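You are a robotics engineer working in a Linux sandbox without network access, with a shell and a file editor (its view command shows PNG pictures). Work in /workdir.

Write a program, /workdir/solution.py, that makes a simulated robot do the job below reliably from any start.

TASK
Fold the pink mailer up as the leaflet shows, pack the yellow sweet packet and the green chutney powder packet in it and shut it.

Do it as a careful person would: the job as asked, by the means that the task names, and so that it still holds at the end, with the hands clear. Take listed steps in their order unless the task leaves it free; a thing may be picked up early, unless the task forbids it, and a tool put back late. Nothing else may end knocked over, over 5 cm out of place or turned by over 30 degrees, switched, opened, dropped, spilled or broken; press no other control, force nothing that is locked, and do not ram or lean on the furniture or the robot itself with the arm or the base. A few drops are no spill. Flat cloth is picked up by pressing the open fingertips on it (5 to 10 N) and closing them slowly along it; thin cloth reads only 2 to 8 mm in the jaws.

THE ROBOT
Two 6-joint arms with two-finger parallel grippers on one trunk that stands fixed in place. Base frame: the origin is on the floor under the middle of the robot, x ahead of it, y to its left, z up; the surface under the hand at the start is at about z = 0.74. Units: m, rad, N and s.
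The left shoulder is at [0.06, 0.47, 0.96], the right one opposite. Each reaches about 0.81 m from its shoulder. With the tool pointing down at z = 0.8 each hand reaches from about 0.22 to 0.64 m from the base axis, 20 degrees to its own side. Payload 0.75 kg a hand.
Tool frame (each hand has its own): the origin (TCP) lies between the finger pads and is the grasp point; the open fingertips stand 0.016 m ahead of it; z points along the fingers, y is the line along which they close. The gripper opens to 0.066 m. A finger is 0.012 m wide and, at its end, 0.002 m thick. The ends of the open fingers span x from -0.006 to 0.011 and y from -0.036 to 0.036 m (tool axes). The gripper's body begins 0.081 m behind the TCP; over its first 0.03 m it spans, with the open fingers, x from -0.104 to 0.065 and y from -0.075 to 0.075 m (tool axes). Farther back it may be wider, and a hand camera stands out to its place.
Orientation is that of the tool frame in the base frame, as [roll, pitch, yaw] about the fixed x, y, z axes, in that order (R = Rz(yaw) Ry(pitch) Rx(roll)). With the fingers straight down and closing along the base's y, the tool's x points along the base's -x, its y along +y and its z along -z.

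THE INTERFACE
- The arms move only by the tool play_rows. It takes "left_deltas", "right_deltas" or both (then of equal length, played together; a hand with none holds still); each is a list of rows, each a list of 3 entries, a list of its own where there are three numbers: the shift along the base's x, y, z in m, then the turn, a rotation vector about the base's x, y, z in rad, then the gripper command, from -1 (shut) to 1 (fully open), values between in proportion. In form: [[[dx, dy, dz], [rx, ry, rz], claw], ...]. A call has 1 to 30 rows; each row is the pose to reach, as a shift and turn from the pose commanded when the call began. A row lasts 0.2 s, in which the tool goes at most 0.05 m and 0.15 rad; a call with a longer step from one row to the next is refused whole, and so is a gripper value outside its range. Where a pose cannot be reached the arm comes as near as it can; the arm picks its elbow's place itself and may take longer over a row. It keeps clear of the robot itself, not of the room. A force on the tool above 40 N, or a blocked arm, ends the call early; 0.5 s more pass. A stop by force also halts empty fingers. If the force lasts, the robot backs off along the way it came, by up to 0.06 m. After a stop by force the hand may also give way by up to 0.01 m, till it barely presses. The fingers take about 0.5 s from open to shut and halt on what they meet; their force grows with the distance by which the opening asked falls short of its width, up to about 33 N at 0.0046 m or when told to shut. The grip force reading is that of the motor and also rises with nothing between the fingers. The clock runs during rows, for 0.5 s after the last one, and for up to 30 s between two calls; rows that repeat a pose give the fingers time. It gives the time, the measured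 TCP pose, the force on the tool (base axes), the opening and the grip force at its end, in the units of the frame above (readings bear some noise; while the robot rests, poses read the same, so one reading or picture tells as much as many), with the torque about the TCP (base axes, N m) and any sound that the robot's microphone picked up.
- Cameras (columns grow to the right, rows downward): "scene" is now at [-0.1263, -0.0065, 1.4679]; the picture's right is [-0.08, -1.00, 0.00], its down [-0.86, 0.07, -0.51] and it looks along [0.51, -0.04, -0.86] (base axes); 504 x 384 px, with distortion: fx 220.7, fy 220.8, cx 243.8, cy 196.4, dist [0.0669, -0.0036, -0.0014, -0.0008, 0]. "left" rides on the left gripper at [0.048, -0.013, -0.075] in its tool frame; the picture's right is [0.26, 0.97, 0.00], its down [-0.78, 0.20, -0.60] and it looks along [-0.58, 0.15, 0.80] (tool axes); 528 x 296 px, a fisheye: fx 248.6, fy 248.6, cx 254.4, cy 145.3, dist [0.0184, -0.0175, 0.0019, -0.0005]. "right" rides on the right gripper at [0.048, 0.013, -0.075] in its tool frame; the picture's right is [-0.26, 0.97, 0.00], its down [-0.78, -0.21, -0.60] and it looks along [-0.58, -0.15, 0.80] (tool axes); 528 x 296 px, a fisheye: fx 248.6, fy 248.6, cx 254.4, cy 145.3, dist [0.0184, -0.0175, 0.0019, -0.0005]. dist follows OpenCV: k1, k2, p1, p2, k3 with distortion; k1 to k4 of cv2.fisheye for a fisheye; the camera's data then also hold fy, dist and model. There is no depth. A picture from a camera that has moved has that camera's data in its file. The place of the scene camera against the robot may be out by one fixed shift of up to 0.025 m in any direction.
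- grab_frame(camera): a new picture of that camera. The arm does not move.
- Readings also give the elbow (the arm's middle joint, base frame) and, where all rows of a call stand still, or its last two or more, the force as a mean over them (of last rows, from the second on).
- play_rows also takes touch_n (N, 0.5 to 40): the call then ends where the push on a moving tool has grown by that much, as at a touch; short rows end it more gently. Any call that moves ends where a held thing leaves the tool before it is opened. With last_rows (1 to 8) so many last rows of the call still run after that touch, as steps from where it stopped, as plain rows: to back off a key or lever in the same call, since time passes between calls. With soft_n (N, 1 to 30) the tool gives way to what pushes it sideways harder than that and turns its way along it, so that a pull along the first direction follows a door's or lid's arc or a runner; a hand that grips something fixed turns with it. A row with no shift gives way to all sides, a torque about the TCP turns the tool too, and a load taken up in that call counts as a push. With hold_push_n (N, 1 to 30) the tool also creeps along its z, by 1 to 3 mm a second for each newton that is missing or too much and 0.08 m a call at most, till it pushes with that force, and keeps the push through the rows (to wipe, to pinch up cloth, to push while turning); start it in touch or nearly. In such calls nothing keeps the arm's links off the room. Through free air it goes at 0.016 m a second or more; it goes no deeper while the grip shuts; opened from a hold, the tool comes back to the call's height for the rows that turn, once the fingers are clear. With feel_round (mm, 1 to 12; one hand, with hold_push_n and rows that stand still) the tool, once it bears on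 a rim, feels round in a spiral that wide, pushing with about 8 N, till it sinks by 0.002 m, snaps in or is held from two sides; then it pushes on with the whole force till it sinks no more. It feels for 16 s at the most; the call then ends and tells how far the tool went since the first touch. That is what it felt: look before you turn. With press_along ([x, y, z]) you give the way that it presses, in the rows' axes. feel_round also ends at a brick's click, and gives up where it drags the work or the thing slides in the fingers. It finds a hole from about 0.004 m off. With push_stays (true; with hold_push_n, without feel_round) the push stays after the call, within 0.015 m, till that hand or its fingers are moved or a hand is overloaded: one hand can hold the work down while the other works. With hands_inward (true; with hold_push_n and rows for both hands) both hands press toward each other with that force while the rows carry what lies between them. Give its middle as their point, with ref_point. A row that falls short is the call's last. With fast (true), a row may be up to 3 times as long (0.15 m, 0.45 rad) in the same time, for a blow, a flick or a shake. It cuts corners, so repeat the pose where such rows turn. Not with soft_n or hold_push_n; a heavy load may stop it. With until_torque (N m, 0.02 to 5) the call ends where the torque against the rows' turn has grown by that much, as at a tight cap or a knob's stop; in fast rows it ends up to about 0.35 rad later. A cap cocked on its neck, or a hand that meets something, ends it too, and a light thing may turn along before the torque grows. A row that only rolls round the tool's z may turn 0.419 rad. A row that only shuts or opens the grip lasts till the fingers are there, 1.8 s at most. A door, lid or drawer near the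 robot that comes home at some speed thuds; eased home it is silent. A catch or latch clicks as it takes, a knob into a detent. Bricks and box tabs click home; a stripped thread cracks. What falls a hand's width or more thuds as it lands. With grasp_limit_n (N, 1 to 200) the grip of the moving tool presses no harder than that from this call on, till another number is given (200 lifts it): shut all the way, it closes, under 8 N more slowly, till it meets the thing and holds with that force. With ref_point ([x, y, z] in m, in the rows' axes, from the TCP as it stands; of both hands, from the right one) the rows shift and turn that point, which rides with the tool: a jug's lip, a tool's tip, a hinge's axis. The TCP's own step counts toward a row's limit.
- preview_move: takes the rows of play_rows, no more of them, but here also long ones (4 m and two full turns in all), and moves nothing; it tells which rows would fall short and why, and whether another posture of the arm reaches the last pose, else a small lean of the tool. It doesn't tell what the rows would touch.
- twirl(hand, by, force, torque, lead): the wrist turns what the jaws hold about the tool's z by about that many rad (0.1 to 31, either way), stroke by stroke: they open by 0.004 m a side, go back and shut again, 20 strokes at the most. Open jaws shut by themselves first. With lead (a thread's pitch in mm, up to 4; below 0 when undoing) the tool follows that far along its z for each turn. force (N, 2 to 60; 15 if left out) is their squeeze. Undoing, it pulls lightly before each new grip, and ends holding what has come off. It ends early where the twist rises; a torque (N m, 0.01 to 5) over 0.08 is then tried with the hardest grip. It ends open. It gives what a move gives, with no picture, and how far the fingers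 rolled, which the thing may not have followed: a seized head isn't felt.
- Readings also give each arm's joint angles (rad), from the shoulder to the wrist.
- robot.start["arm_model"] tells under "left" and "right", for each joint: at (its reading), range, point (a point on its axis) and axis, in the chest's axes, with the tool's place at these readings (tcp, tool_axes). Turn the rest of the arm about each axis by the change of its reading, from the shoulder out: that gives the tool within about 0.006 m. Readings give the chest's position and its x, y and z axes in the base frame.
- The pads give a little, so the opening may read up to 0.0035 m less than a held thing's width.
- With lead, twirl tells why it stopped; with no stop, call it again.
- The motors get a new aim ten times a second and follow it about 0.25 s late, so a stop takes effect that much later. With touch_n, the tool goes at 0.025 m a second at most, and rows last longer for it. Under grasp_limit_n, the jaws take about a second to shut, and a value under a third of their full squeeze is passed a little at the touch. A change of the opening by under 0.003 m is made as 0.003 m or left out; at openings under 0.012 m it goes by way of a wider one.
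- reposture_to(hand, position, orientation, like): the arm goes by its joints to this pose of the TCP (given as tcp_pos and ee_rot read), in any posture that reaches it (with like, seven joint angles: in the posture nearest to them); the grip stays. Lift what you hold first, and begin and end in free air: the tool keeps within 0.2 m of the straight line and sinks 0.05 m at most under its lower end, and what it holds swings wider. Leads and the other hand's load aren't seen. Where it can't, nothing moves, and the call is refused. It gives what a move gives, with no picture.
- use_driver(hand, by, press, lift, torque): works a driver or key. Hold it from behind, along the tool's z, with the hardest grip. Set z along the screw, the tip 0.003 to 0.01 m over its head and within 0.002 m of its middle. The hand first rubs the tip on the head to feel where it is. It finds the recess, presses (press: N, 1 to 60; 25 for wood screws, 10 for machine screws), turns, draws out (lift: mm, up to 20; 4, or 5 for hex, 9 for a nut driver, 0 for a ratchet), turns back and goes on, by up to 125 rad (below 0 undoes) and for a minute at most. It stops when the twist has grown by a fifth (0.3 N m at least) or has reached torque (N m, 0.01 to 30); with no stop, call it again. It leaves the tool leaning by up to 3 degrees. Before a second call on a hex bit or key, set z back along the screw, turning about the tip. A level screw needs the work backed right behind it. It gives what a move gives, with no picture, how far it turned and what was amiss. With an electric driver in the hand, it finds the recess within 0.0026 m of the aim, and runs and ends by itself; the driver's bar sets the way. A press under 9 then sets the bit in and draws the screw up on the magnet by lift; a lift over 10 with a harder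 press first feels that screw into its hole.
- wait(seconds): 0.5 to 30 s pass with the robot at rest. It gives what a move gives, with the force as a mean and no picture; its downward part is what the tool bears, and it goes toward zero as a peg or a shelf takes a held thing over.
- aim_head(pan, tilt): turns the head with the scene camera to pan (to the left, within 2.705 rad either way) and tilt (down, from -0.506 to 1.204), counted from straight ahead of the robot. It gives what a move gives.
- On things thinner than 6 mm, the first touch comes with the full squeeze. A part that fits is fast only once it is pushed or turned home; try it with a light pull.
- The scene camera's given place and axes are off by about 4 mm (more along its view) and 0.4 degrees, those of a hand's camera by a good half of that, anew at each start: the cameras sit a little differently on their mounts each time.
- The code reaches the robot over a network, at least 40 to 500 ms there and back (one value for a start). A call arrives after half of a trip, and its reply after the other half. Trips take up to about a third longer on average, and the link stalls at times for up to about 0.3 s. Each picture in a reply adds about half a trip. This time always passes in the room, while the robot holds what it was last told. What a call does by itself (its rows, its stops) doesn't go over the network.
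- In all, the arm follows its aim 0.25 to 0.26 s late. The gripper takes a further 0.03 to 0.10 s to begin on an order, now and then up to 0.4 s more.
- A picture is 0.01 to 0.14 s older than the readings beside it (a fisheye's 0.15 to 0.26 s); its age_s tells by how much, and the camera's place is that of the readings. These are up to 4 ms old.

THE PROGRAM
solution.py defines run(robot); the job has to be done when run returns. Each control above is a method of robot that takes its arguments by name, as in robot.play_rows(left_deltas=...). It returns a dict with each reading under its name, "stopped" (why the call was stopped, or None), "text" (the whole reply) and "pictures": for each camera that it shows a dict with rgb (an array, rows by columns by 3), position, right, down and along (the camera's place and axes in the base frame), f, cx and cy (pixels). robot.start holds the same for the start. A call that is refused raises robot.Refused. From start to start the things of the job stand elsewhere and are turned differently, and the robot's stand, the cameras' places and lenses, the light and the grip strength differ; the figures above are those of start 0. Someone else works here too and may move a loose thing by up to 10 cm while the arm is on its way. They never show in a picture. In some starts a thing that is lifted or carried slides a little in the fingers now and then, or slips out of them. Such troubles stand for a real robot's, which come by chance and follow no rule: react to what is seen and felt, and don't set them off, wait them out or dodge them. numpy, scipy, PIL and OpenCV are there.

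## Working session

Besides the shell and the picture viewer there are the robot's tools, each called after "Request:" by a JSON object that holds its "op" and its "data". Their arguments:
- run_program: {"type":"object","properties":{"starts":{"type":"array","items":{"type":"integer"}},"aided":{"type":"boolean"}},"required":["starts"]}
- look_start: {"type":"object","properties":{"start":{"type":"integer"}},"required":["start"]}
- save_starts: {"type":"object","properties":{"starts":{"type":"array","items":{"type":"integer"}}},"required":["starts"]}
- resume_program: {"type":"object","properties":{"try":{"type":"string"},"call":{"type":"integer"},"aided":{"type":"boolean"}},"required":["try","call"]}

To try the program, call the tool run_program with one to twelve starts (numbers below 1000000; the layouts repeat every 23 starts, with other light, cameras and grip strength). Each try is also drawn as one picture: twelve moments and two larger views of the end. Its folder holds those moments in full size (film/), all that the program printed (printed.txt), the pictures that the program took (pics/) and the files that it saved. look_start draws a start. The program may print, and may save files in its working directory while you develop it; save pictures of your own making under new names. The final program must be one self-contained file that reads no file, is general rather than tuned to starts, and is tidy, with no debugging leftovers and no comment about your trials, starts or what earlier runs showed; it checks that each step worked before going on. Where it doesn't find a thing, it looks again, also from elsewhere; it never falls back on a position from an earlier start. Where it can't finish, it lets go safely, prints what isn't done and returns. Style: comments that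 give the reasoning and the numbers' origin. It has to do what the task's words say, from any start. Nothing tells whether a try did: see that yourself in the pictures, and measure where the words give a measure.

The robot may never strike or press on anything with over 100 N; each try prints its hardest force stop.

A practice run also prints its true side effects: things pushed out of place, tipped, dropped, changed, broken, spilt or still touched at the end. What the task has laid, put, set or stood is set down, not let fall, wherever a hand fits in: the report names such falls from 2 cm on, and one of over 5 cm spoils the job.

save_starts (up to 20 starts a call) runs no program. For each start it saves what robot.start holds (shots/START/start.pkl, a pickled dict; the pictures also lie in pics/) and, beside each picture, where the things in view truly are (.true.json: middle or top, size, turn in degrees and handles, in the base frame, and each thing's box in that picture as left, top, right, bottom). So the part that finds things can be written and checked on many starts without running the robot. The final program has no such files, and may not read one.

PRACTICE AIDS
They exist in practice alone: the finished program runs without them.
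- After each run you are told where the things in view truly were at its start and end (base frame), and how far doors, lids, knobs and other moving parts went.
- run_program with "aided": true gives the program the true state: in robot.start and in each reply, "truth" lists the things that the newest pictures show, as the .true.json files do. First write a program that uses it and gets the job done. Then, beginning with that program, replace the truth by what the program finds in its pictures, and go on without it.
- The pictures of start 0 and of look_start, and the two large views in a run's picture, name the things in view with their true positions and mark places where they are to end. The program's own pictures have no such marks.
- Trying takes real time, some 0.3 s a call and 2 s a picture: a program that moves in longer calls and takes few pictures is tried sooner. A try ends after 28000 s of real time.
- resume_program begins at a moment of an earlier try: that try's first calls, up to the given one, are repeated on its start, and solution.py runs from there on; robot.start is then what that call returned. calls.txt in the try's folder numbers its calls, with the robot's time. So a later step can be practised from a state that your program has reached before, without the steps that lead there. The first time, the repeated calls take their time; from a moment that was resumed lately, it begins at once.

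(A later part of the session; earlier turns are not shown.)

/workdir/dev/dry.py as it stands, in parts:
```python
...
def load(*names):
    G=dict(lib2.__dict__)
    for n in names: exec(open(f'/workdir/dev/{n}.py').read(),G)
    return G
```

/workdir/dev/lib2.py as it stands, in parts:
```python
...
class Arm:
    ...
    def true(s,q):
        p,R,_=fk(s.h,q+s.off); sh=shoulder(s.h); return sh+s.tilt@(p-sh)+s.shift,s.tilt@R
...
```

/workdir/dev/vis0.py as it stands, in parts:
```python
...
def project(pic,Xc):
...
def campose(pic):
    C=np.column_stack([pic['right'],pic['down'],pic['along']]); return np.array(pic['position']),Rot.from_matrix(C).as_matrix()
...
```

Request:
{"op": "resume_program", "data": {"try": "049_start3", "call": 271, "aided": true}}

```text
start 3: the program ran to its end; ended at 691 s after 31 calls; force stops 0; side effects: none; picture: runs/052_start3/film.png
truly, at the start (base frame, m): pink mailer middle [0.334, -0.015, 0.741], turned -90.0 degrees; yellow sweet packet middle [0.421, 0.314, 0.751], turned 158.0 degrees; pink mailer inside top [0.338, -0.015, 0.743], turned -90.0 degrees; green chutney powder packet middle [0.551, -0.204, 0.749], turned -39.0 degrees; pink mailer left wall top middle [0.334, 0.143, 0.741], turned to 0.0 degrees (shut 90.0, open 0.0); pink mailer left inner wall middle [0.334, 0.177, 0.741], turned to 0.0 degrees (shut 90.0, open 0.0); pink mailer left back ear middle [0.421, 0.098, 0.741], turned to 0.0 degrees (shut 90.0, open 0.0); pink mailer left outer wall middle [0.334, 0.108, 0.741], turned to -0.0 degrees (shut 90.0, open 0.0); pink mailer left lid wing middle [0.509, 0.088, 0.741], turned to 0.0 degrees (shut 90.0, open 0.0); pink mailer left front ear middle [0.248, 0.098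, 0.741], turned to -0.0 degrees (shut 90.0, open 0.0); pink mailer back wall middle [0.423, -0.015, 0.741], turned to -0.0 degrees (shut 90.0, open 0.0); pink mailer lid middle [0.509, -0.015, 0.741], turned to -0.0 degrees (shut 90.0, open 0.0); pink mailer front wall middle [0.247, -0.015, 0.741], turned to 0.0 degrees (shut 90.0, open 0.0); pink mailer tuck flap middle [0.592, -0.015, 0.741], turned to -0.0 degrees (shut 90.0, open 0.0); pink mailer right back ear middle [0.421, -0.127, 0.741], turned to 0.0 degrees (shut 90.0, open 0.0); pink mailer right outer wall middle [0.334, -0.137, 0.741], turned to -0.0 degrees (shut 90.0, open 0.0)
truly, at the end (base frame, m): pink mailer middle [0.386, 0.004, 0.741], turned -89.0 degrees; yellow sweet packet middle [0.392, 0.035, 0.754], turned 1.0 degrees; pink mailer inside top [0.39, 0.004, 0.743], turned -89.0 degrees; green chutney powder packet middle [0.398, -0.028, 0.752], turned -179.0 degrees; pink mailer right wall top middle [0.387, -0.084, 0.805], turned to 88.9 degrees (shut 90.0, open 0.0); pink mailer left wall top middle [0.384, 0.091, 0.805], turned to 89.8 degrees (shut 90.0, open 0.0); pink mailer right outer wall middle [0.387, -0.087, 0.773], turned to 89.6 degrees (shut 90.0, open 0.0); pink mailer left outer wall middle [0.384, 0.095, 0.773], turned to 89.6 degrees (shut 90.0, open 0.0); pink mailer right lid wing middle [0.388, -0.076, 0.779], turned to 89.0 degrees (shut 90.0, open 0.0); pink mailer left lid wing middle [0.385, 0.084, 0.779], turned to 89.0 degrees (shut 90.0, open 0.0); pink mailer right inner wall middle [0.387, -0.08, 0.774], turned to 90.4 degrees (shut 90.0, open 0.0); pink mailer left inner wall middle [0.384, 0.088, 0.774], turned to 89.6 degrees (shut 90.0, open 0.0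); pink mailer left front ear middle [0.352, 0.091, 0.772], turned to 89.5 degrees (shut 90.0, open 0.0); pink mailer lid middle [0.386, 0.004, 0.802], turned to 91.2 degrees (shut 90.0, open 0.0); pink mailer front wall middle [0.329, 0.003, 0.773], turned to 89.2 degrees (shut 90.0, open 0.0); pink mailer tuck flap middle [0.332, 0.003, 0.772], turned to 88.4 degrees (shut 90.0, open 0.0)
truly, parts that move: pink mailer left wall top turns from 90 (shut) to 0 (open) degrees: 0 at the start, 0 to 89.8 on the way, 89.8 at the end; pink mailer left inner wall turns from 90 (shut) to 0 (open) degrees: 0 at the start, 0 to 89.6 on the way, 89.6 at the end; pink mailer left back ear turns from 90 (shut) to 0 (open) degrees: 0 at the start, 0 to 0 on the way, 0 at the end; pink mailer left outer wall turns from 90 (shut) to 0 (open) degrees: -0 at the start, -0 to 89.6 on the way, 89.6 at the end; pink mailer left lid wing turns from 90 (shut) to 0 (open) degrees: 0 at the start, 0 to 91.7 on the way, 89 at the end; pink mailer left front ear turns from 90 (shut) to 0 (open) degrees: -0 at the start, -0 to 89.5 on the way, 89.5 at the end; pink mailer back wall turns from 90 (shut) to 0 (open) degrees: -0 at the start, -0 to 91.2 on the way, 91.2 at the end; pink mailer lid turns from 90 (shut) to 0 (open) degrees: -0 at the start, -0 to 91.2 on the way, 91.2 at the end
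   d(3,0,0.6)  llw=88 l=39 rlw=88 | ?
   d(3,0,0.6)  bw=91 | ?
[276] on flap L [-23.1 78.8 91.6] e[ 0. -1.4 -0.4] f[2 0 3] g2 R [-49.5 -1.5 146.6] e[ 0.8 -1.5 -0.3] f[-1 0 2] g0
   d(3,0,0.6)  tf=56 | ?
   d(3,0,0.6)  llw=87 l=38 rlw=87 tf=58 | ?
[282] on lid L [46.8 2.4 85.2] e[3.7 1.6 1.6] f[-3 3 2] g66 R [-51.1 -1.3 146.8] e[ 2.2 -1.8 -0.2] f[1 1 2] g0
   d(-1,0,-0.6)  l=37 tf=60 | ?
[283] 85 L [40.9 1.4 80.4] e[2.7 1.4 0.3] f[ 9 -2 -2] g66 R [-55.3 -1.4 112.5] e[ 1.3 -1.4 2.1] f[-1 0 4] g0
   d(-1,0,-0.6)  llw=88 l=48 rlw=88 tf=88 | ?
[285] 112 L [38.5 1.6 80.2] e[1.4 1.7 1. ] f[ 9 -1 -1] g66 R [-36.5 -2.9 95.4] e[ 7.3 -2.9 1. ] f[-6 -3 3] g0
   d(-2,-1,-0.0)  l=50 tf=128 | ?
[290] settled L [36.9 -0.5 80.3] e[-0.2 -0.5 1.1] f[3 3 5] g66 R [-43.8 1. 94.1] e[-0. 0.9 -0.3] f[-3 0 1] g0
   d(-4,-1,0.6)  tf=120 | ?
[291] 62 L [31.9 -0.8 76.3] e[-1.7 -0.8 0.9] f[ 7 -1 2] g66 R [-51. 2. 77.] e[-3.6 2. 0.5] f[-5 -2 4] g0
   d(-4,-1,0.6)  l=61 tf=117 | ?
[293] 68 L [30.1 -2. 74.4] e[-2. -2. 1.] f[7 0 2] g66 R [-55.2 2.2 68.1] e[-4.6 2.2 0.3] f[-3 -1 2] g0
   d(-4,-1,0.6)  l=66 tf=112 | ?
[295] 74 L [36.8 0.3 72.7] e[6.3 0.3 2. ] f[ 6 -1 4] g66 R [-84.3 -30.2 100.8] e[ 0.6 -0.2 0.8] f[ 2 4 -2] g0
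   d(-4,-1,0.6)  l=68 tf=104 | ?
[297] shut L [29.3 0.3 61.7] e[ 2. 0.3 -0.4] f[3 0 7] g66 R [-84.4 -30.2 100.8] e[ 0.6 -0.3 0.7] f[ 1 3 -2] g0
   d(-4,-1,0.6)  fw=89 llw=89 l=91 rlw=89 tf=88 | ?
   d(-4,-1,0.6)   | ?
   d(-4,-1,0.6)   | ?
   d(-4,-1,0.6)   | ?
```

```bash
cd /workdir
cp -r dev dev_ctx6_backup; python3 dev/sheet.py last 4 0.75; cat dev/vis0.py dev/an5.py dev/e8.py dev/lay.py
```

```text
/workdir/runs/052_start3 12
from lib import *
import pickle
from scipy.optimize import least_squares
from scipy import ndimage as ndi
def project(pic,Xc):
    x=Xc[:,0]; y=Xc[:,1]; z=Xc[:,2]; k=pic['dist']
    if pic['model']=='fisheye':
        r=np.hypot(x,y)+1e-12; t=np.arctan2(r,z); t2=t*t
        s=t*(1+t2*(k[0]+t2*(k[1]+t2*(k[2]+t2*k[3]))))/r; a,b=x*s,y*s
    else:
        a,b=x/z,y/z; r2=a*a+b*b; s=1+r2*(k[0]+r2*(k[1]+r2*k[4]))
        a,b=a*s+2*k[2]*a*b+k[3]*(r2+2*a*a),b*s+k[2]*(r2+2*b*b)+2*k[3]*a*b
    return np.c_[pic['cx']+pic['f']*a,pic['cy']+pic['fy']*b]
def campose(pic):
    C=np.column_stack([pic['right'],pic['down'],pic['along']]); return np.array(pic['position']),Rot.from_matrix(C).as_matrix()
def rectify(pic,c,C,w=0.0026,res=0.0005):
    U,V=np.meshgrid(np.arange(0.30,-0.135,-res),np.arange(0.24,-0.24,-res),indexing='ij')
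    X=np.c_[U.ravel(),V.ravel(),np.full(U.size,w)]
    uv=project(pic,(X-c)@C).astype(np.float32)
    return cv2.remap(pic['rgb'],uv[:,0].reshape(U.shape),uv[:,1].reshape(U.shape),cv2.INTER_LINEAR)
HALF=np.array([[-118.5,14],[-118.5,87],[-117.5,112],[-102.5,137.5],[-61,137.5],[np.nan]*2,[-58,140],[-58,152],[np.nan]*2,[-53.8,162],[-52.3,220.3],[np.nan]*2,[-17,220.3],[17,220.3],[np.nan]*2,[52.3,220.3],[53.8,162],[np.nan]*2,[58,152],[58,140],[np.nan]*2,[61,137.5],[102,137.5],[116.5,112],[np.nan]*2,[127,98],[137,112],[150,123.5],[167,131],[185,133.5],[203,132.5],[220,86],[np.nan]*2,[233,75],[267,74.5],[279,69],[285,57],[285.5,0]])/1000
def samples(H,step=0.004):
    P=[];N=[]
    for sg in (1,-1):
        for a,b in zip(H[:-1],H[1:]):
            if np.isnan(a[0]+b[0]): continue
            L=np.linalg.norm(b-a); n=max(1,int(L/step)); t=(np.arange(n)+0.5)/n; d=(b-a)/L
            P.append((a+t[:,None]*(b-a))*[1,sg]); N.append(np.tile(np.array([-d[1],d[0]])*[1,sg],(n,1)))
    return np.vstack(P),np.vstack(N)
def feat(pic):
    im=cv2.GaussianBlur(pic['rgb'].astype(np.float32),(0,0),0.7)
    return (im[...,2]-im[...,1])/(im.sum(2)+30)*3,im.mean(2),(im[...,0]-im[...,1])/(im.sum(2)+30)*3
def fitpose(pic,c,C,H,ranges=(25,15,8,4,3)):
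    P,N=samples(H); X=np.c_[P,np.full(len(P),0.0018)]; X2=X+np.c_[N,np.zeros(len(N))]*0.001
    F,G,A=feat(pic); dark=ndi.binary_dilation(G<0.45*np.percentile(G,80),iterations=3)
    for rg in ranges:
        uv=project(pic,(X-c)@C); t=project(pic,(X+np.c_[-N[:,1],N[:,0],0*N[:,0]]*0.001-c)@C)-uv
        n=np.c_[-t[:,1],t[:,0]]; n/=np.linalg.norm(n,axis=1)[:,None]; n*=np.sign(((project(pic,(X2-c)@C)-uv)*n).sum(1))[:,None]
        s=np.arange(-rg-2,rg+2.01,0.5); Q=uv[:,None]+s[None,:,None]*n[:,None]
        g=ndi.map_coordinates(F,[Q[...,1],Q[...,0]],order=1,cval=np.nan); dk=ndi.map_coordinates(dark.astype(np.uint8),[Q[...,1],Q[...,0]],order=0,cval=1)
        d=np.nan_to_num(g[:,:-4]-g[:,4:])*(1-dk[:,2:-2]); k=d[:,1:-1].argmax(1)+1; i=np.arange(len(k))
        ok=(d[i,k]>0.12)&(dk[i,k+2]==0)&(((X-c)@C)[:,2]>0.02)
        sub=0.5*(d[i,k-1]-d[i,k+1])/np.minimum(d[i,k-1]-2*d[i,k]+d[i,k+1],-1e-6)
        E=uv+(s[k+2]+0.5*np.clip(sub,-1,1))[:,None]*n
        def res(x): return ((project(pic,(X[ok]-c-x[:3])@(Rot.from_rotvec(x[3:]).as_matrix()@C))-E[ok])*n[ok]).sum(1)
        r=least_squares(lambda x:np.r_[res(x),x[:3]/0.02,x[3:]/0.1],np.zeros(6),loss='soft_l1',f_scale=max(0.5,rg/8)); x=r.x
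        c=c+x[:3]; C=Rot.from_rotvec(x[3:]).as_matrix()@C
    e=r.fun[:-6]; cov=np.linalg.inv(r.jac.T@r.jac)
    return c,C,ok.sum(),np.median(abs(e)),cov
from vis0 import *
from an1 import fk
from an2 import grav
O=pickle.load(open('fits.pkl','rb'))
def model(h,o,x,opt):
    q=o['q']; dq=x[:6].copy()
    if 'flex' in opt: dq+=np.r_[0,x[12],x[13],x[14],x[14],0]*o['G'][:,0]
    if 'back' in opt: dq+=x[15:21]*np.sign(o['mv'])
    p,R,_=fk(h,q+dq)
    if 'base' in opt:
        sh=np.array([0.06,0.47*SIDE[h],0.96]); B=Rot.from_rotvec(np.r_[x[24:26],0]).as_matrix(); p=sh+B@(p-sh)+x[21:24]; R=B@R
    if 'harm' in opt: pass
    c=p+R@(o['mc']+x[6:9]); C=R@Rot.from_rotvec(x[9:12]).as_matrix()@o['mC']
    return c,C,p
for st in (3,16):
  for h in HANDS:
    S=[o for o in O if o['st']==st and o['h']==h]
    for o in S:
        r=o['l']['r']; p=np.array(r[h+'_tcp_pos']); R=Rot.from_euler('xyz',r[h+'_ee_rot']).as_matrix()
        c0,C0=campose(o['l']['pic']); o['mc']=R.T@(c0-p); o['mC']=R.T@C0; o['q']=np.array(r[h+'_joint angles'])[[0,1,3,4,5,6]]; o['G']=grav(h,o['q'])
        o['mv']=o['q']-np.array(o['prev']['r'].get(h+'_joint angles',np.zeros(7)))[[0,1,3,4,5,6]]
        o['W']=np.linalg.cholesky(np.linalg.inv(o['cov']*1.5**2+np.diag([0.0005**2]*3+[0.002**2]*3))).T
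    for opt in ('','flex','flex back','flex base'):
        def raw(x):
            E=[]
            for o in S:
                c,C,p=model(h,o,x,opt); Rm=o['M'][1]
                E.append(np.r_[Rm.T@(c-o['c']),Rm.T@Rot.from_matrix(C@o['C'].T).as_rotvec()])
            return np.array(E)
        sig=np.r_[[0.1]*6,[0.003]*3,[0.005]*3,[0.1]*3,[0.01]*6,[0.02]*3,[0.05]*2]
        r=least_squares(lambda x:np.r_[np.concatenate([o['W']@e for o,e in zip(S,raw(x))]),x/sig],np.zeros(26),loss='soft_l1')
        E=raw(r.x); tip=np.array([e[:3]+np.cross(e[3:],o['M'][1].T@o['C']@[0,0,0.09]) for e,o in zip(E,S)])
        print(st,h,opt.ljust(10),'cost %.0f'%r.cost,'tip mm',(tip.std(0)*1000).round(1),'deg',np.degrees(E[:,3:].std(0)).round(2),*[(r.x[a:b]*1000).round().astype(int) for a,b in ((0,6),(6,12),(12,15),(15,21),(21,26))])
def run(robot):
    b=Bot(robot); cal3(b); b.mailer()
    for s in (1,-1): b.sync(HAND[s],*b.world(np.array([0,s*0.16,0.2]),lean(s,10)))
    lift_lid(b,1)
    if b.T['back wall']['now']<20: return
    b.mailer(); drag(b,0.39,0); b.pic('scene'); b.ang(); b.mailer(); b.show('dragged'); front_wall(b,1)
import sys; sys.path.insert(0,'/workdir/dev')
import pickle,json,numpy as np,cv2
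from vis0 import project,campose
T=[]
for st in range(23):
    s=pickle.load(open(f'/workdir/shots/{st}/start.pkl','rb')); pic=s['pictures']['scene']; c,C=campose(pic); r=0.0035
    X,Y=np.meshgrid(np.arange(0.80,0.10,-r),np.arange(0.53,-0.53,-r),indexing='ij')
    uv=project(pic,(np.c_[X.ravel(),Y.ravel(),np.full(X.size,0.74)]-c)@C).astype(np.float32)
    im=cv2.remap(pic['rgb'],uv[:,0].reshape(X.shape),uv[:,1].reshape(X.shape),cv2.INTER_LINEAR)[...,::-1].copy()
    px=lambda x,y:(int((0.53-y)/r),int((0.80-x)/r))
    for x in (0.2,0.4,0.6):
        for y in (-0.4,-0.2,0,0.2,0.4): cv2.circle(im,px(x,y),1,(255,255,0),-1)
    j=json.load(open(f'/workdir/shots/{st}/pics/000_scene.true.json'))
    for t in j['things']:
        if 'packet' in t['name']:
            a=np.radians(t['yaw']); R=np.array([[np.cos(a),-np.sin(a)],[np.sin(a),np.cos(a)]]); P=np.array([[1,1],[1,-1],[-1,-1],[-1,1]])*t['size'][:2]/2@R.T+t['centre'][:2]
            cv2.polylines(im,[np.array([px(*p) for p in P])],True,(0,0,255),1)
    cv2.putText(im,str(st),(3,14),0,0.5,(0,255,255),2); T.append(im)
T.append(T[0]*0); cv2.imwrite('/workdir/v/a.png',np.vstack([np.hstack(T[i:i+6]) for i in range(0,24,6)]))
```

View /workdir/v/s.png

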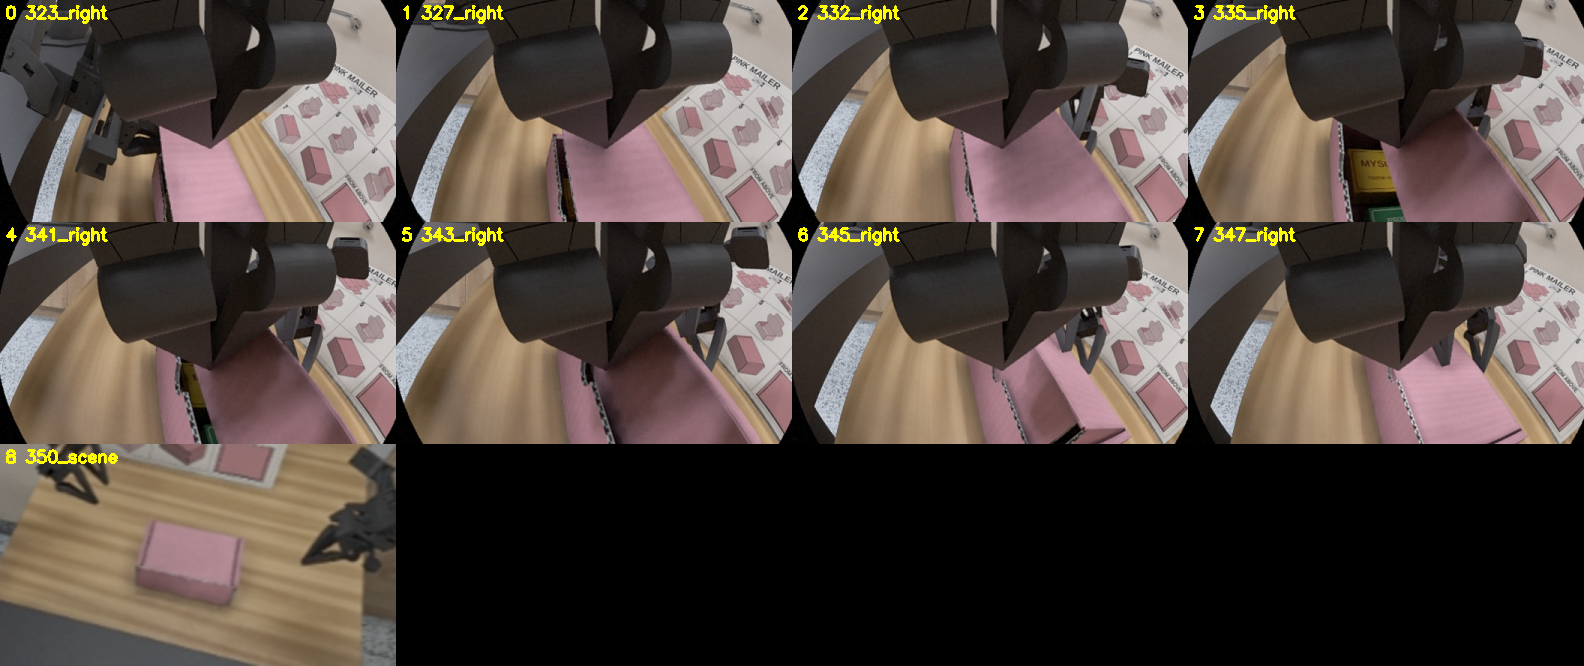

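```bash
cd /workdir/dev; cat > c1.py <<'E'
import pickle,json,numpy as np,cv2
from vis0 import project,campose
from lib2 import Rz
for st in range(23):
    s=pickle.load(open(f'/workdir/shots/{st}/start.pkl','rb')); j=json.load(open(f'/workdir/shots/{st}/pics/000_scene.true.json'))
    T={t['name']:t for t in j['things']}
    for c in ('left','right'):
        try: T|={t['name']:t for t in json.load(open(f'/workdir/shots/{st}/pics/000_{c}.true.json'))['things']}
        except Exception as e: pass
    m=T['pink mailer']; o=f"{st:2d} {m['centre'][0]:.2f} {m['centre'][1]:5.2f} {m['yaw']+90:4.0f} L{np.round(T['leaflet']['centre'][:2],2).tolist() if 'leaflet' in T else ''}"
    for cam in ('scene','left','right'):
        pic=s['pictures'][cam]; c,C=campose(pic); im=pic['rgb'].astype(float)+4
        X,Y=np.meshgrid(np.arange(0.24,0.58,0.005),np.arange(-0.3,0.3,0.005)+m['centre'][1]); P=np.c_[X.ravel(),Y.ravel(),np.full(X.size,0.74)]
        uv=project(pic,(P-c)@C).round().astype(int); ok=(uv>=0).all(1)&(uv<im.shape[1::-1]).all(1); v=im[uv[ok,1],uv[ok,0]]; v=v[v.mean(1)>0.55*np.percentile(v.mean(1),90)]
        a=np.log(v[:,0]/v[:,1]); b=np.log(v[:,2]/v[:,1]); mm=a+b; t=(np.percentile(mm,10)+np.percentile(mm,95))/2
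        f=lambda k:f'{np.median(a[k]):5.2f} {np.median(b[k]):5.2f} {np.median(v[k,0]):3.0f}'
        o+=f' | {f(mm>t)} /{f(mm<t)}'
    print(o)
print(pic.keys(), s.keys())
E
python3 c1.py; python3 lay.py
```

```text
 0 0.26  0.01   15 L |  0.22  0.09 191 / 0.13 -0.32 171 |  0.24  0.10 186 / 0.15 -0.31 165 |  0.21  0.12 161 / 0.13 -0.29 146
 1 0.34  0.03   22 L |  0.19  0.13 154 / 0.10 -0.28 138 |  0.23  0.09 159 / 0.14 -0.34 143 |  0.21  0.14 144 / 0.12 -0.28 125
 2 0.32  0.01  -32 L |  0.20  0.15 155 / 0.11 -0.27 132 |  0.23  0.09 180 / 0.15 -0.33 151 |  0.26  0.13 158 / 0.17 -0.29 137
 3 0.33 -0.01    0 L |  0.29  0.07 153 / 0.20 -0.36 134 |  0.30  0.09 225 / 0.22 -0.32 195 |  0.28  0.08 200 / 0.20 -0.33 171
 4 0.34 -0.07   11 L |  0.19  0.12 187 / 0.11 -0.29 161 |  0.27  0.07 221 / 0.18 -0.34 194 |  0.24  0.08 179 / 0.16 -0.33 156
 5 0.32  0.01    0 L |  0.28  0.10 168 / 0.20 -0.33 148 |  0.25  0.12 172 / 0.17 -0.32 153 |  0.26  0.11 151 / 0.17 -0.32 135
 6 0.29 -0.01  -28 L |  0.21  0.15 183 / 0.12 -0.25 162 |  0.23  0.14 182 / 0.14 -0.27 162 |  0.21  0.15 188 / 0.13 -0.26 164
 7 0.38 -0.11   -6 L |  0.21  0.17 172 / 0.13 -0.24 139 |  0.27  0.15 153 / 0.19 -0.26 129 |  0.23  0.17 162 / 0.14 -0.23 137
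 8 0.36  0.10  -21 L |  0.23  0.16 167 / 0.15 -0.26 149 |  0.25  0.14 156 / 0.15 -0.25 143 |  0.26  0.13 162 / 0.17 -0.29 144
 9 0.25  0.08   -8 L |  0.32  0.03 181 / 0.24 -0.40 162 |  0.27  0.07 190 / 0.19 -0.34 169 |  0.27  0.05 180 / 0.19 -0.38 168
10 0.34  0.12   23 L |  0.19  0.13 162 / 0.10 -0.29 144 |  0.22  0.11 168 / 0.12 -0.29 152 |  0.20  0.13 165 / 0.11 -0.30 145
11 0.29 -0.04   19 L |  0.27  0.05 158 / 0.19 -0.39 139 |  0.27  0.06 167 / 0.19 -0.38 144 |  0.25  0.06 159 / 0.17 -0.37 138
12 0.30  0.05   -3 L |  0.25  0.13 176 / 0.16 -0.29 156 |  0.27  0.10 190 / 0.19 -0.31 167 |  0.22  0.15 207 / 0.13 -0.26 183
13 0.29 -0.04    9 L |  0.25  0.12 154 / 0.17 -0.32 136 |  0.23  0.14 149 / 0.15 -0.30 128 |  0.18  0.17 138 / 0.09 -0.25 116
14 0.26 -0.07   -1 L |  0.26  0.12 174 / 0.18 -0.31 151 |  0.24  0.11 188 / 0.16 -0.31 158 |  0.26  0.10 164 / 0.18 -0.32 141
15 0.32  0.04   -1 L |  0.24  0.13 143 / 0.15 -0.29 126 |  0.24  0.12 164 / 0.16 -0.31 145 |  0.28  0.08 167 / 0.20 -0.35 148
16 0.36 -0.04    6 L |  0.27  0.08 163 / 0.19 -0.35 139 |  0.24  0.10 149 / 0.16 -0.33 132 |  0.28  0.07 169 / 0.20 -0.35 145
17 0.35  0.02  -11 L |  0.27  0.08 195 / 0.19 -0.33 166 |  0.27  0.05 168 / 0.18 -0.35 142 |  0.25  0.09 165 / 0.16 -0.33 142
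18 0.28  0.01  -18 L |  0.22  0.09 163 / 0.14 -0.33 142 |  0.25  0.09 164 / 0.17 -0.34 143 |  0.25  0.10 168 / 0.16 -0.31 148
19 0.31 -0.07   19 L |  0.24  0.06 170 / 0.16 -0.36 149 |  0.20  0.10 188 / 0.11 -0.31 164 |  0.22  0.07 187 / 0.13 -0.34 164
20 0.34 -0.08  -19 L |  0.21  0.12 168 / 0.13 -0.29 145 |  0.20  0.13 170 / 0.11 -0.29 147 |  0.16  0.15 181 / 0.08 -0.26 155
21 0.32 -0.04  -17 L |  0.25  0.13 172 / 0.17 -0.29 147 |  0.28  0.13 175 / 0.20 -0.30 156 |  0.30  0.11 186 / 0.21 -0.31 159
22 0.35  0.10  -19 L |  0.23  0.07 194 / 0.15 -0.34 174 |  0.22  0.08 175 / 0.14 -0.34 158 |  0.25  0.05 191 / 0.16 -0.36 174
dict_keys(['position', 'right', 'down', 'along', 'f', 'cx', 'cy', 'fy', 'dist', 'model', 'age_s', 'rgb']) dict_keys(['stopped', 'text', 't', 'left_tcp_pos', 'left_ee_rot', 'left_force', 'left_wrist_torque', 'left_grip_width', 'left_gripper_force', 'left_joint angles', 'left_elbow', 'right_tcp_pos', 'right_ee_rot', 'right_force', 'right_wrist_torque', 'right_grip_width', 'right_gripper_force', 'right_joint angles', 'right_elbow', 'chest position', 'chest axes', 'head pan, tilt', 'pictures', 'arm_model'])
```

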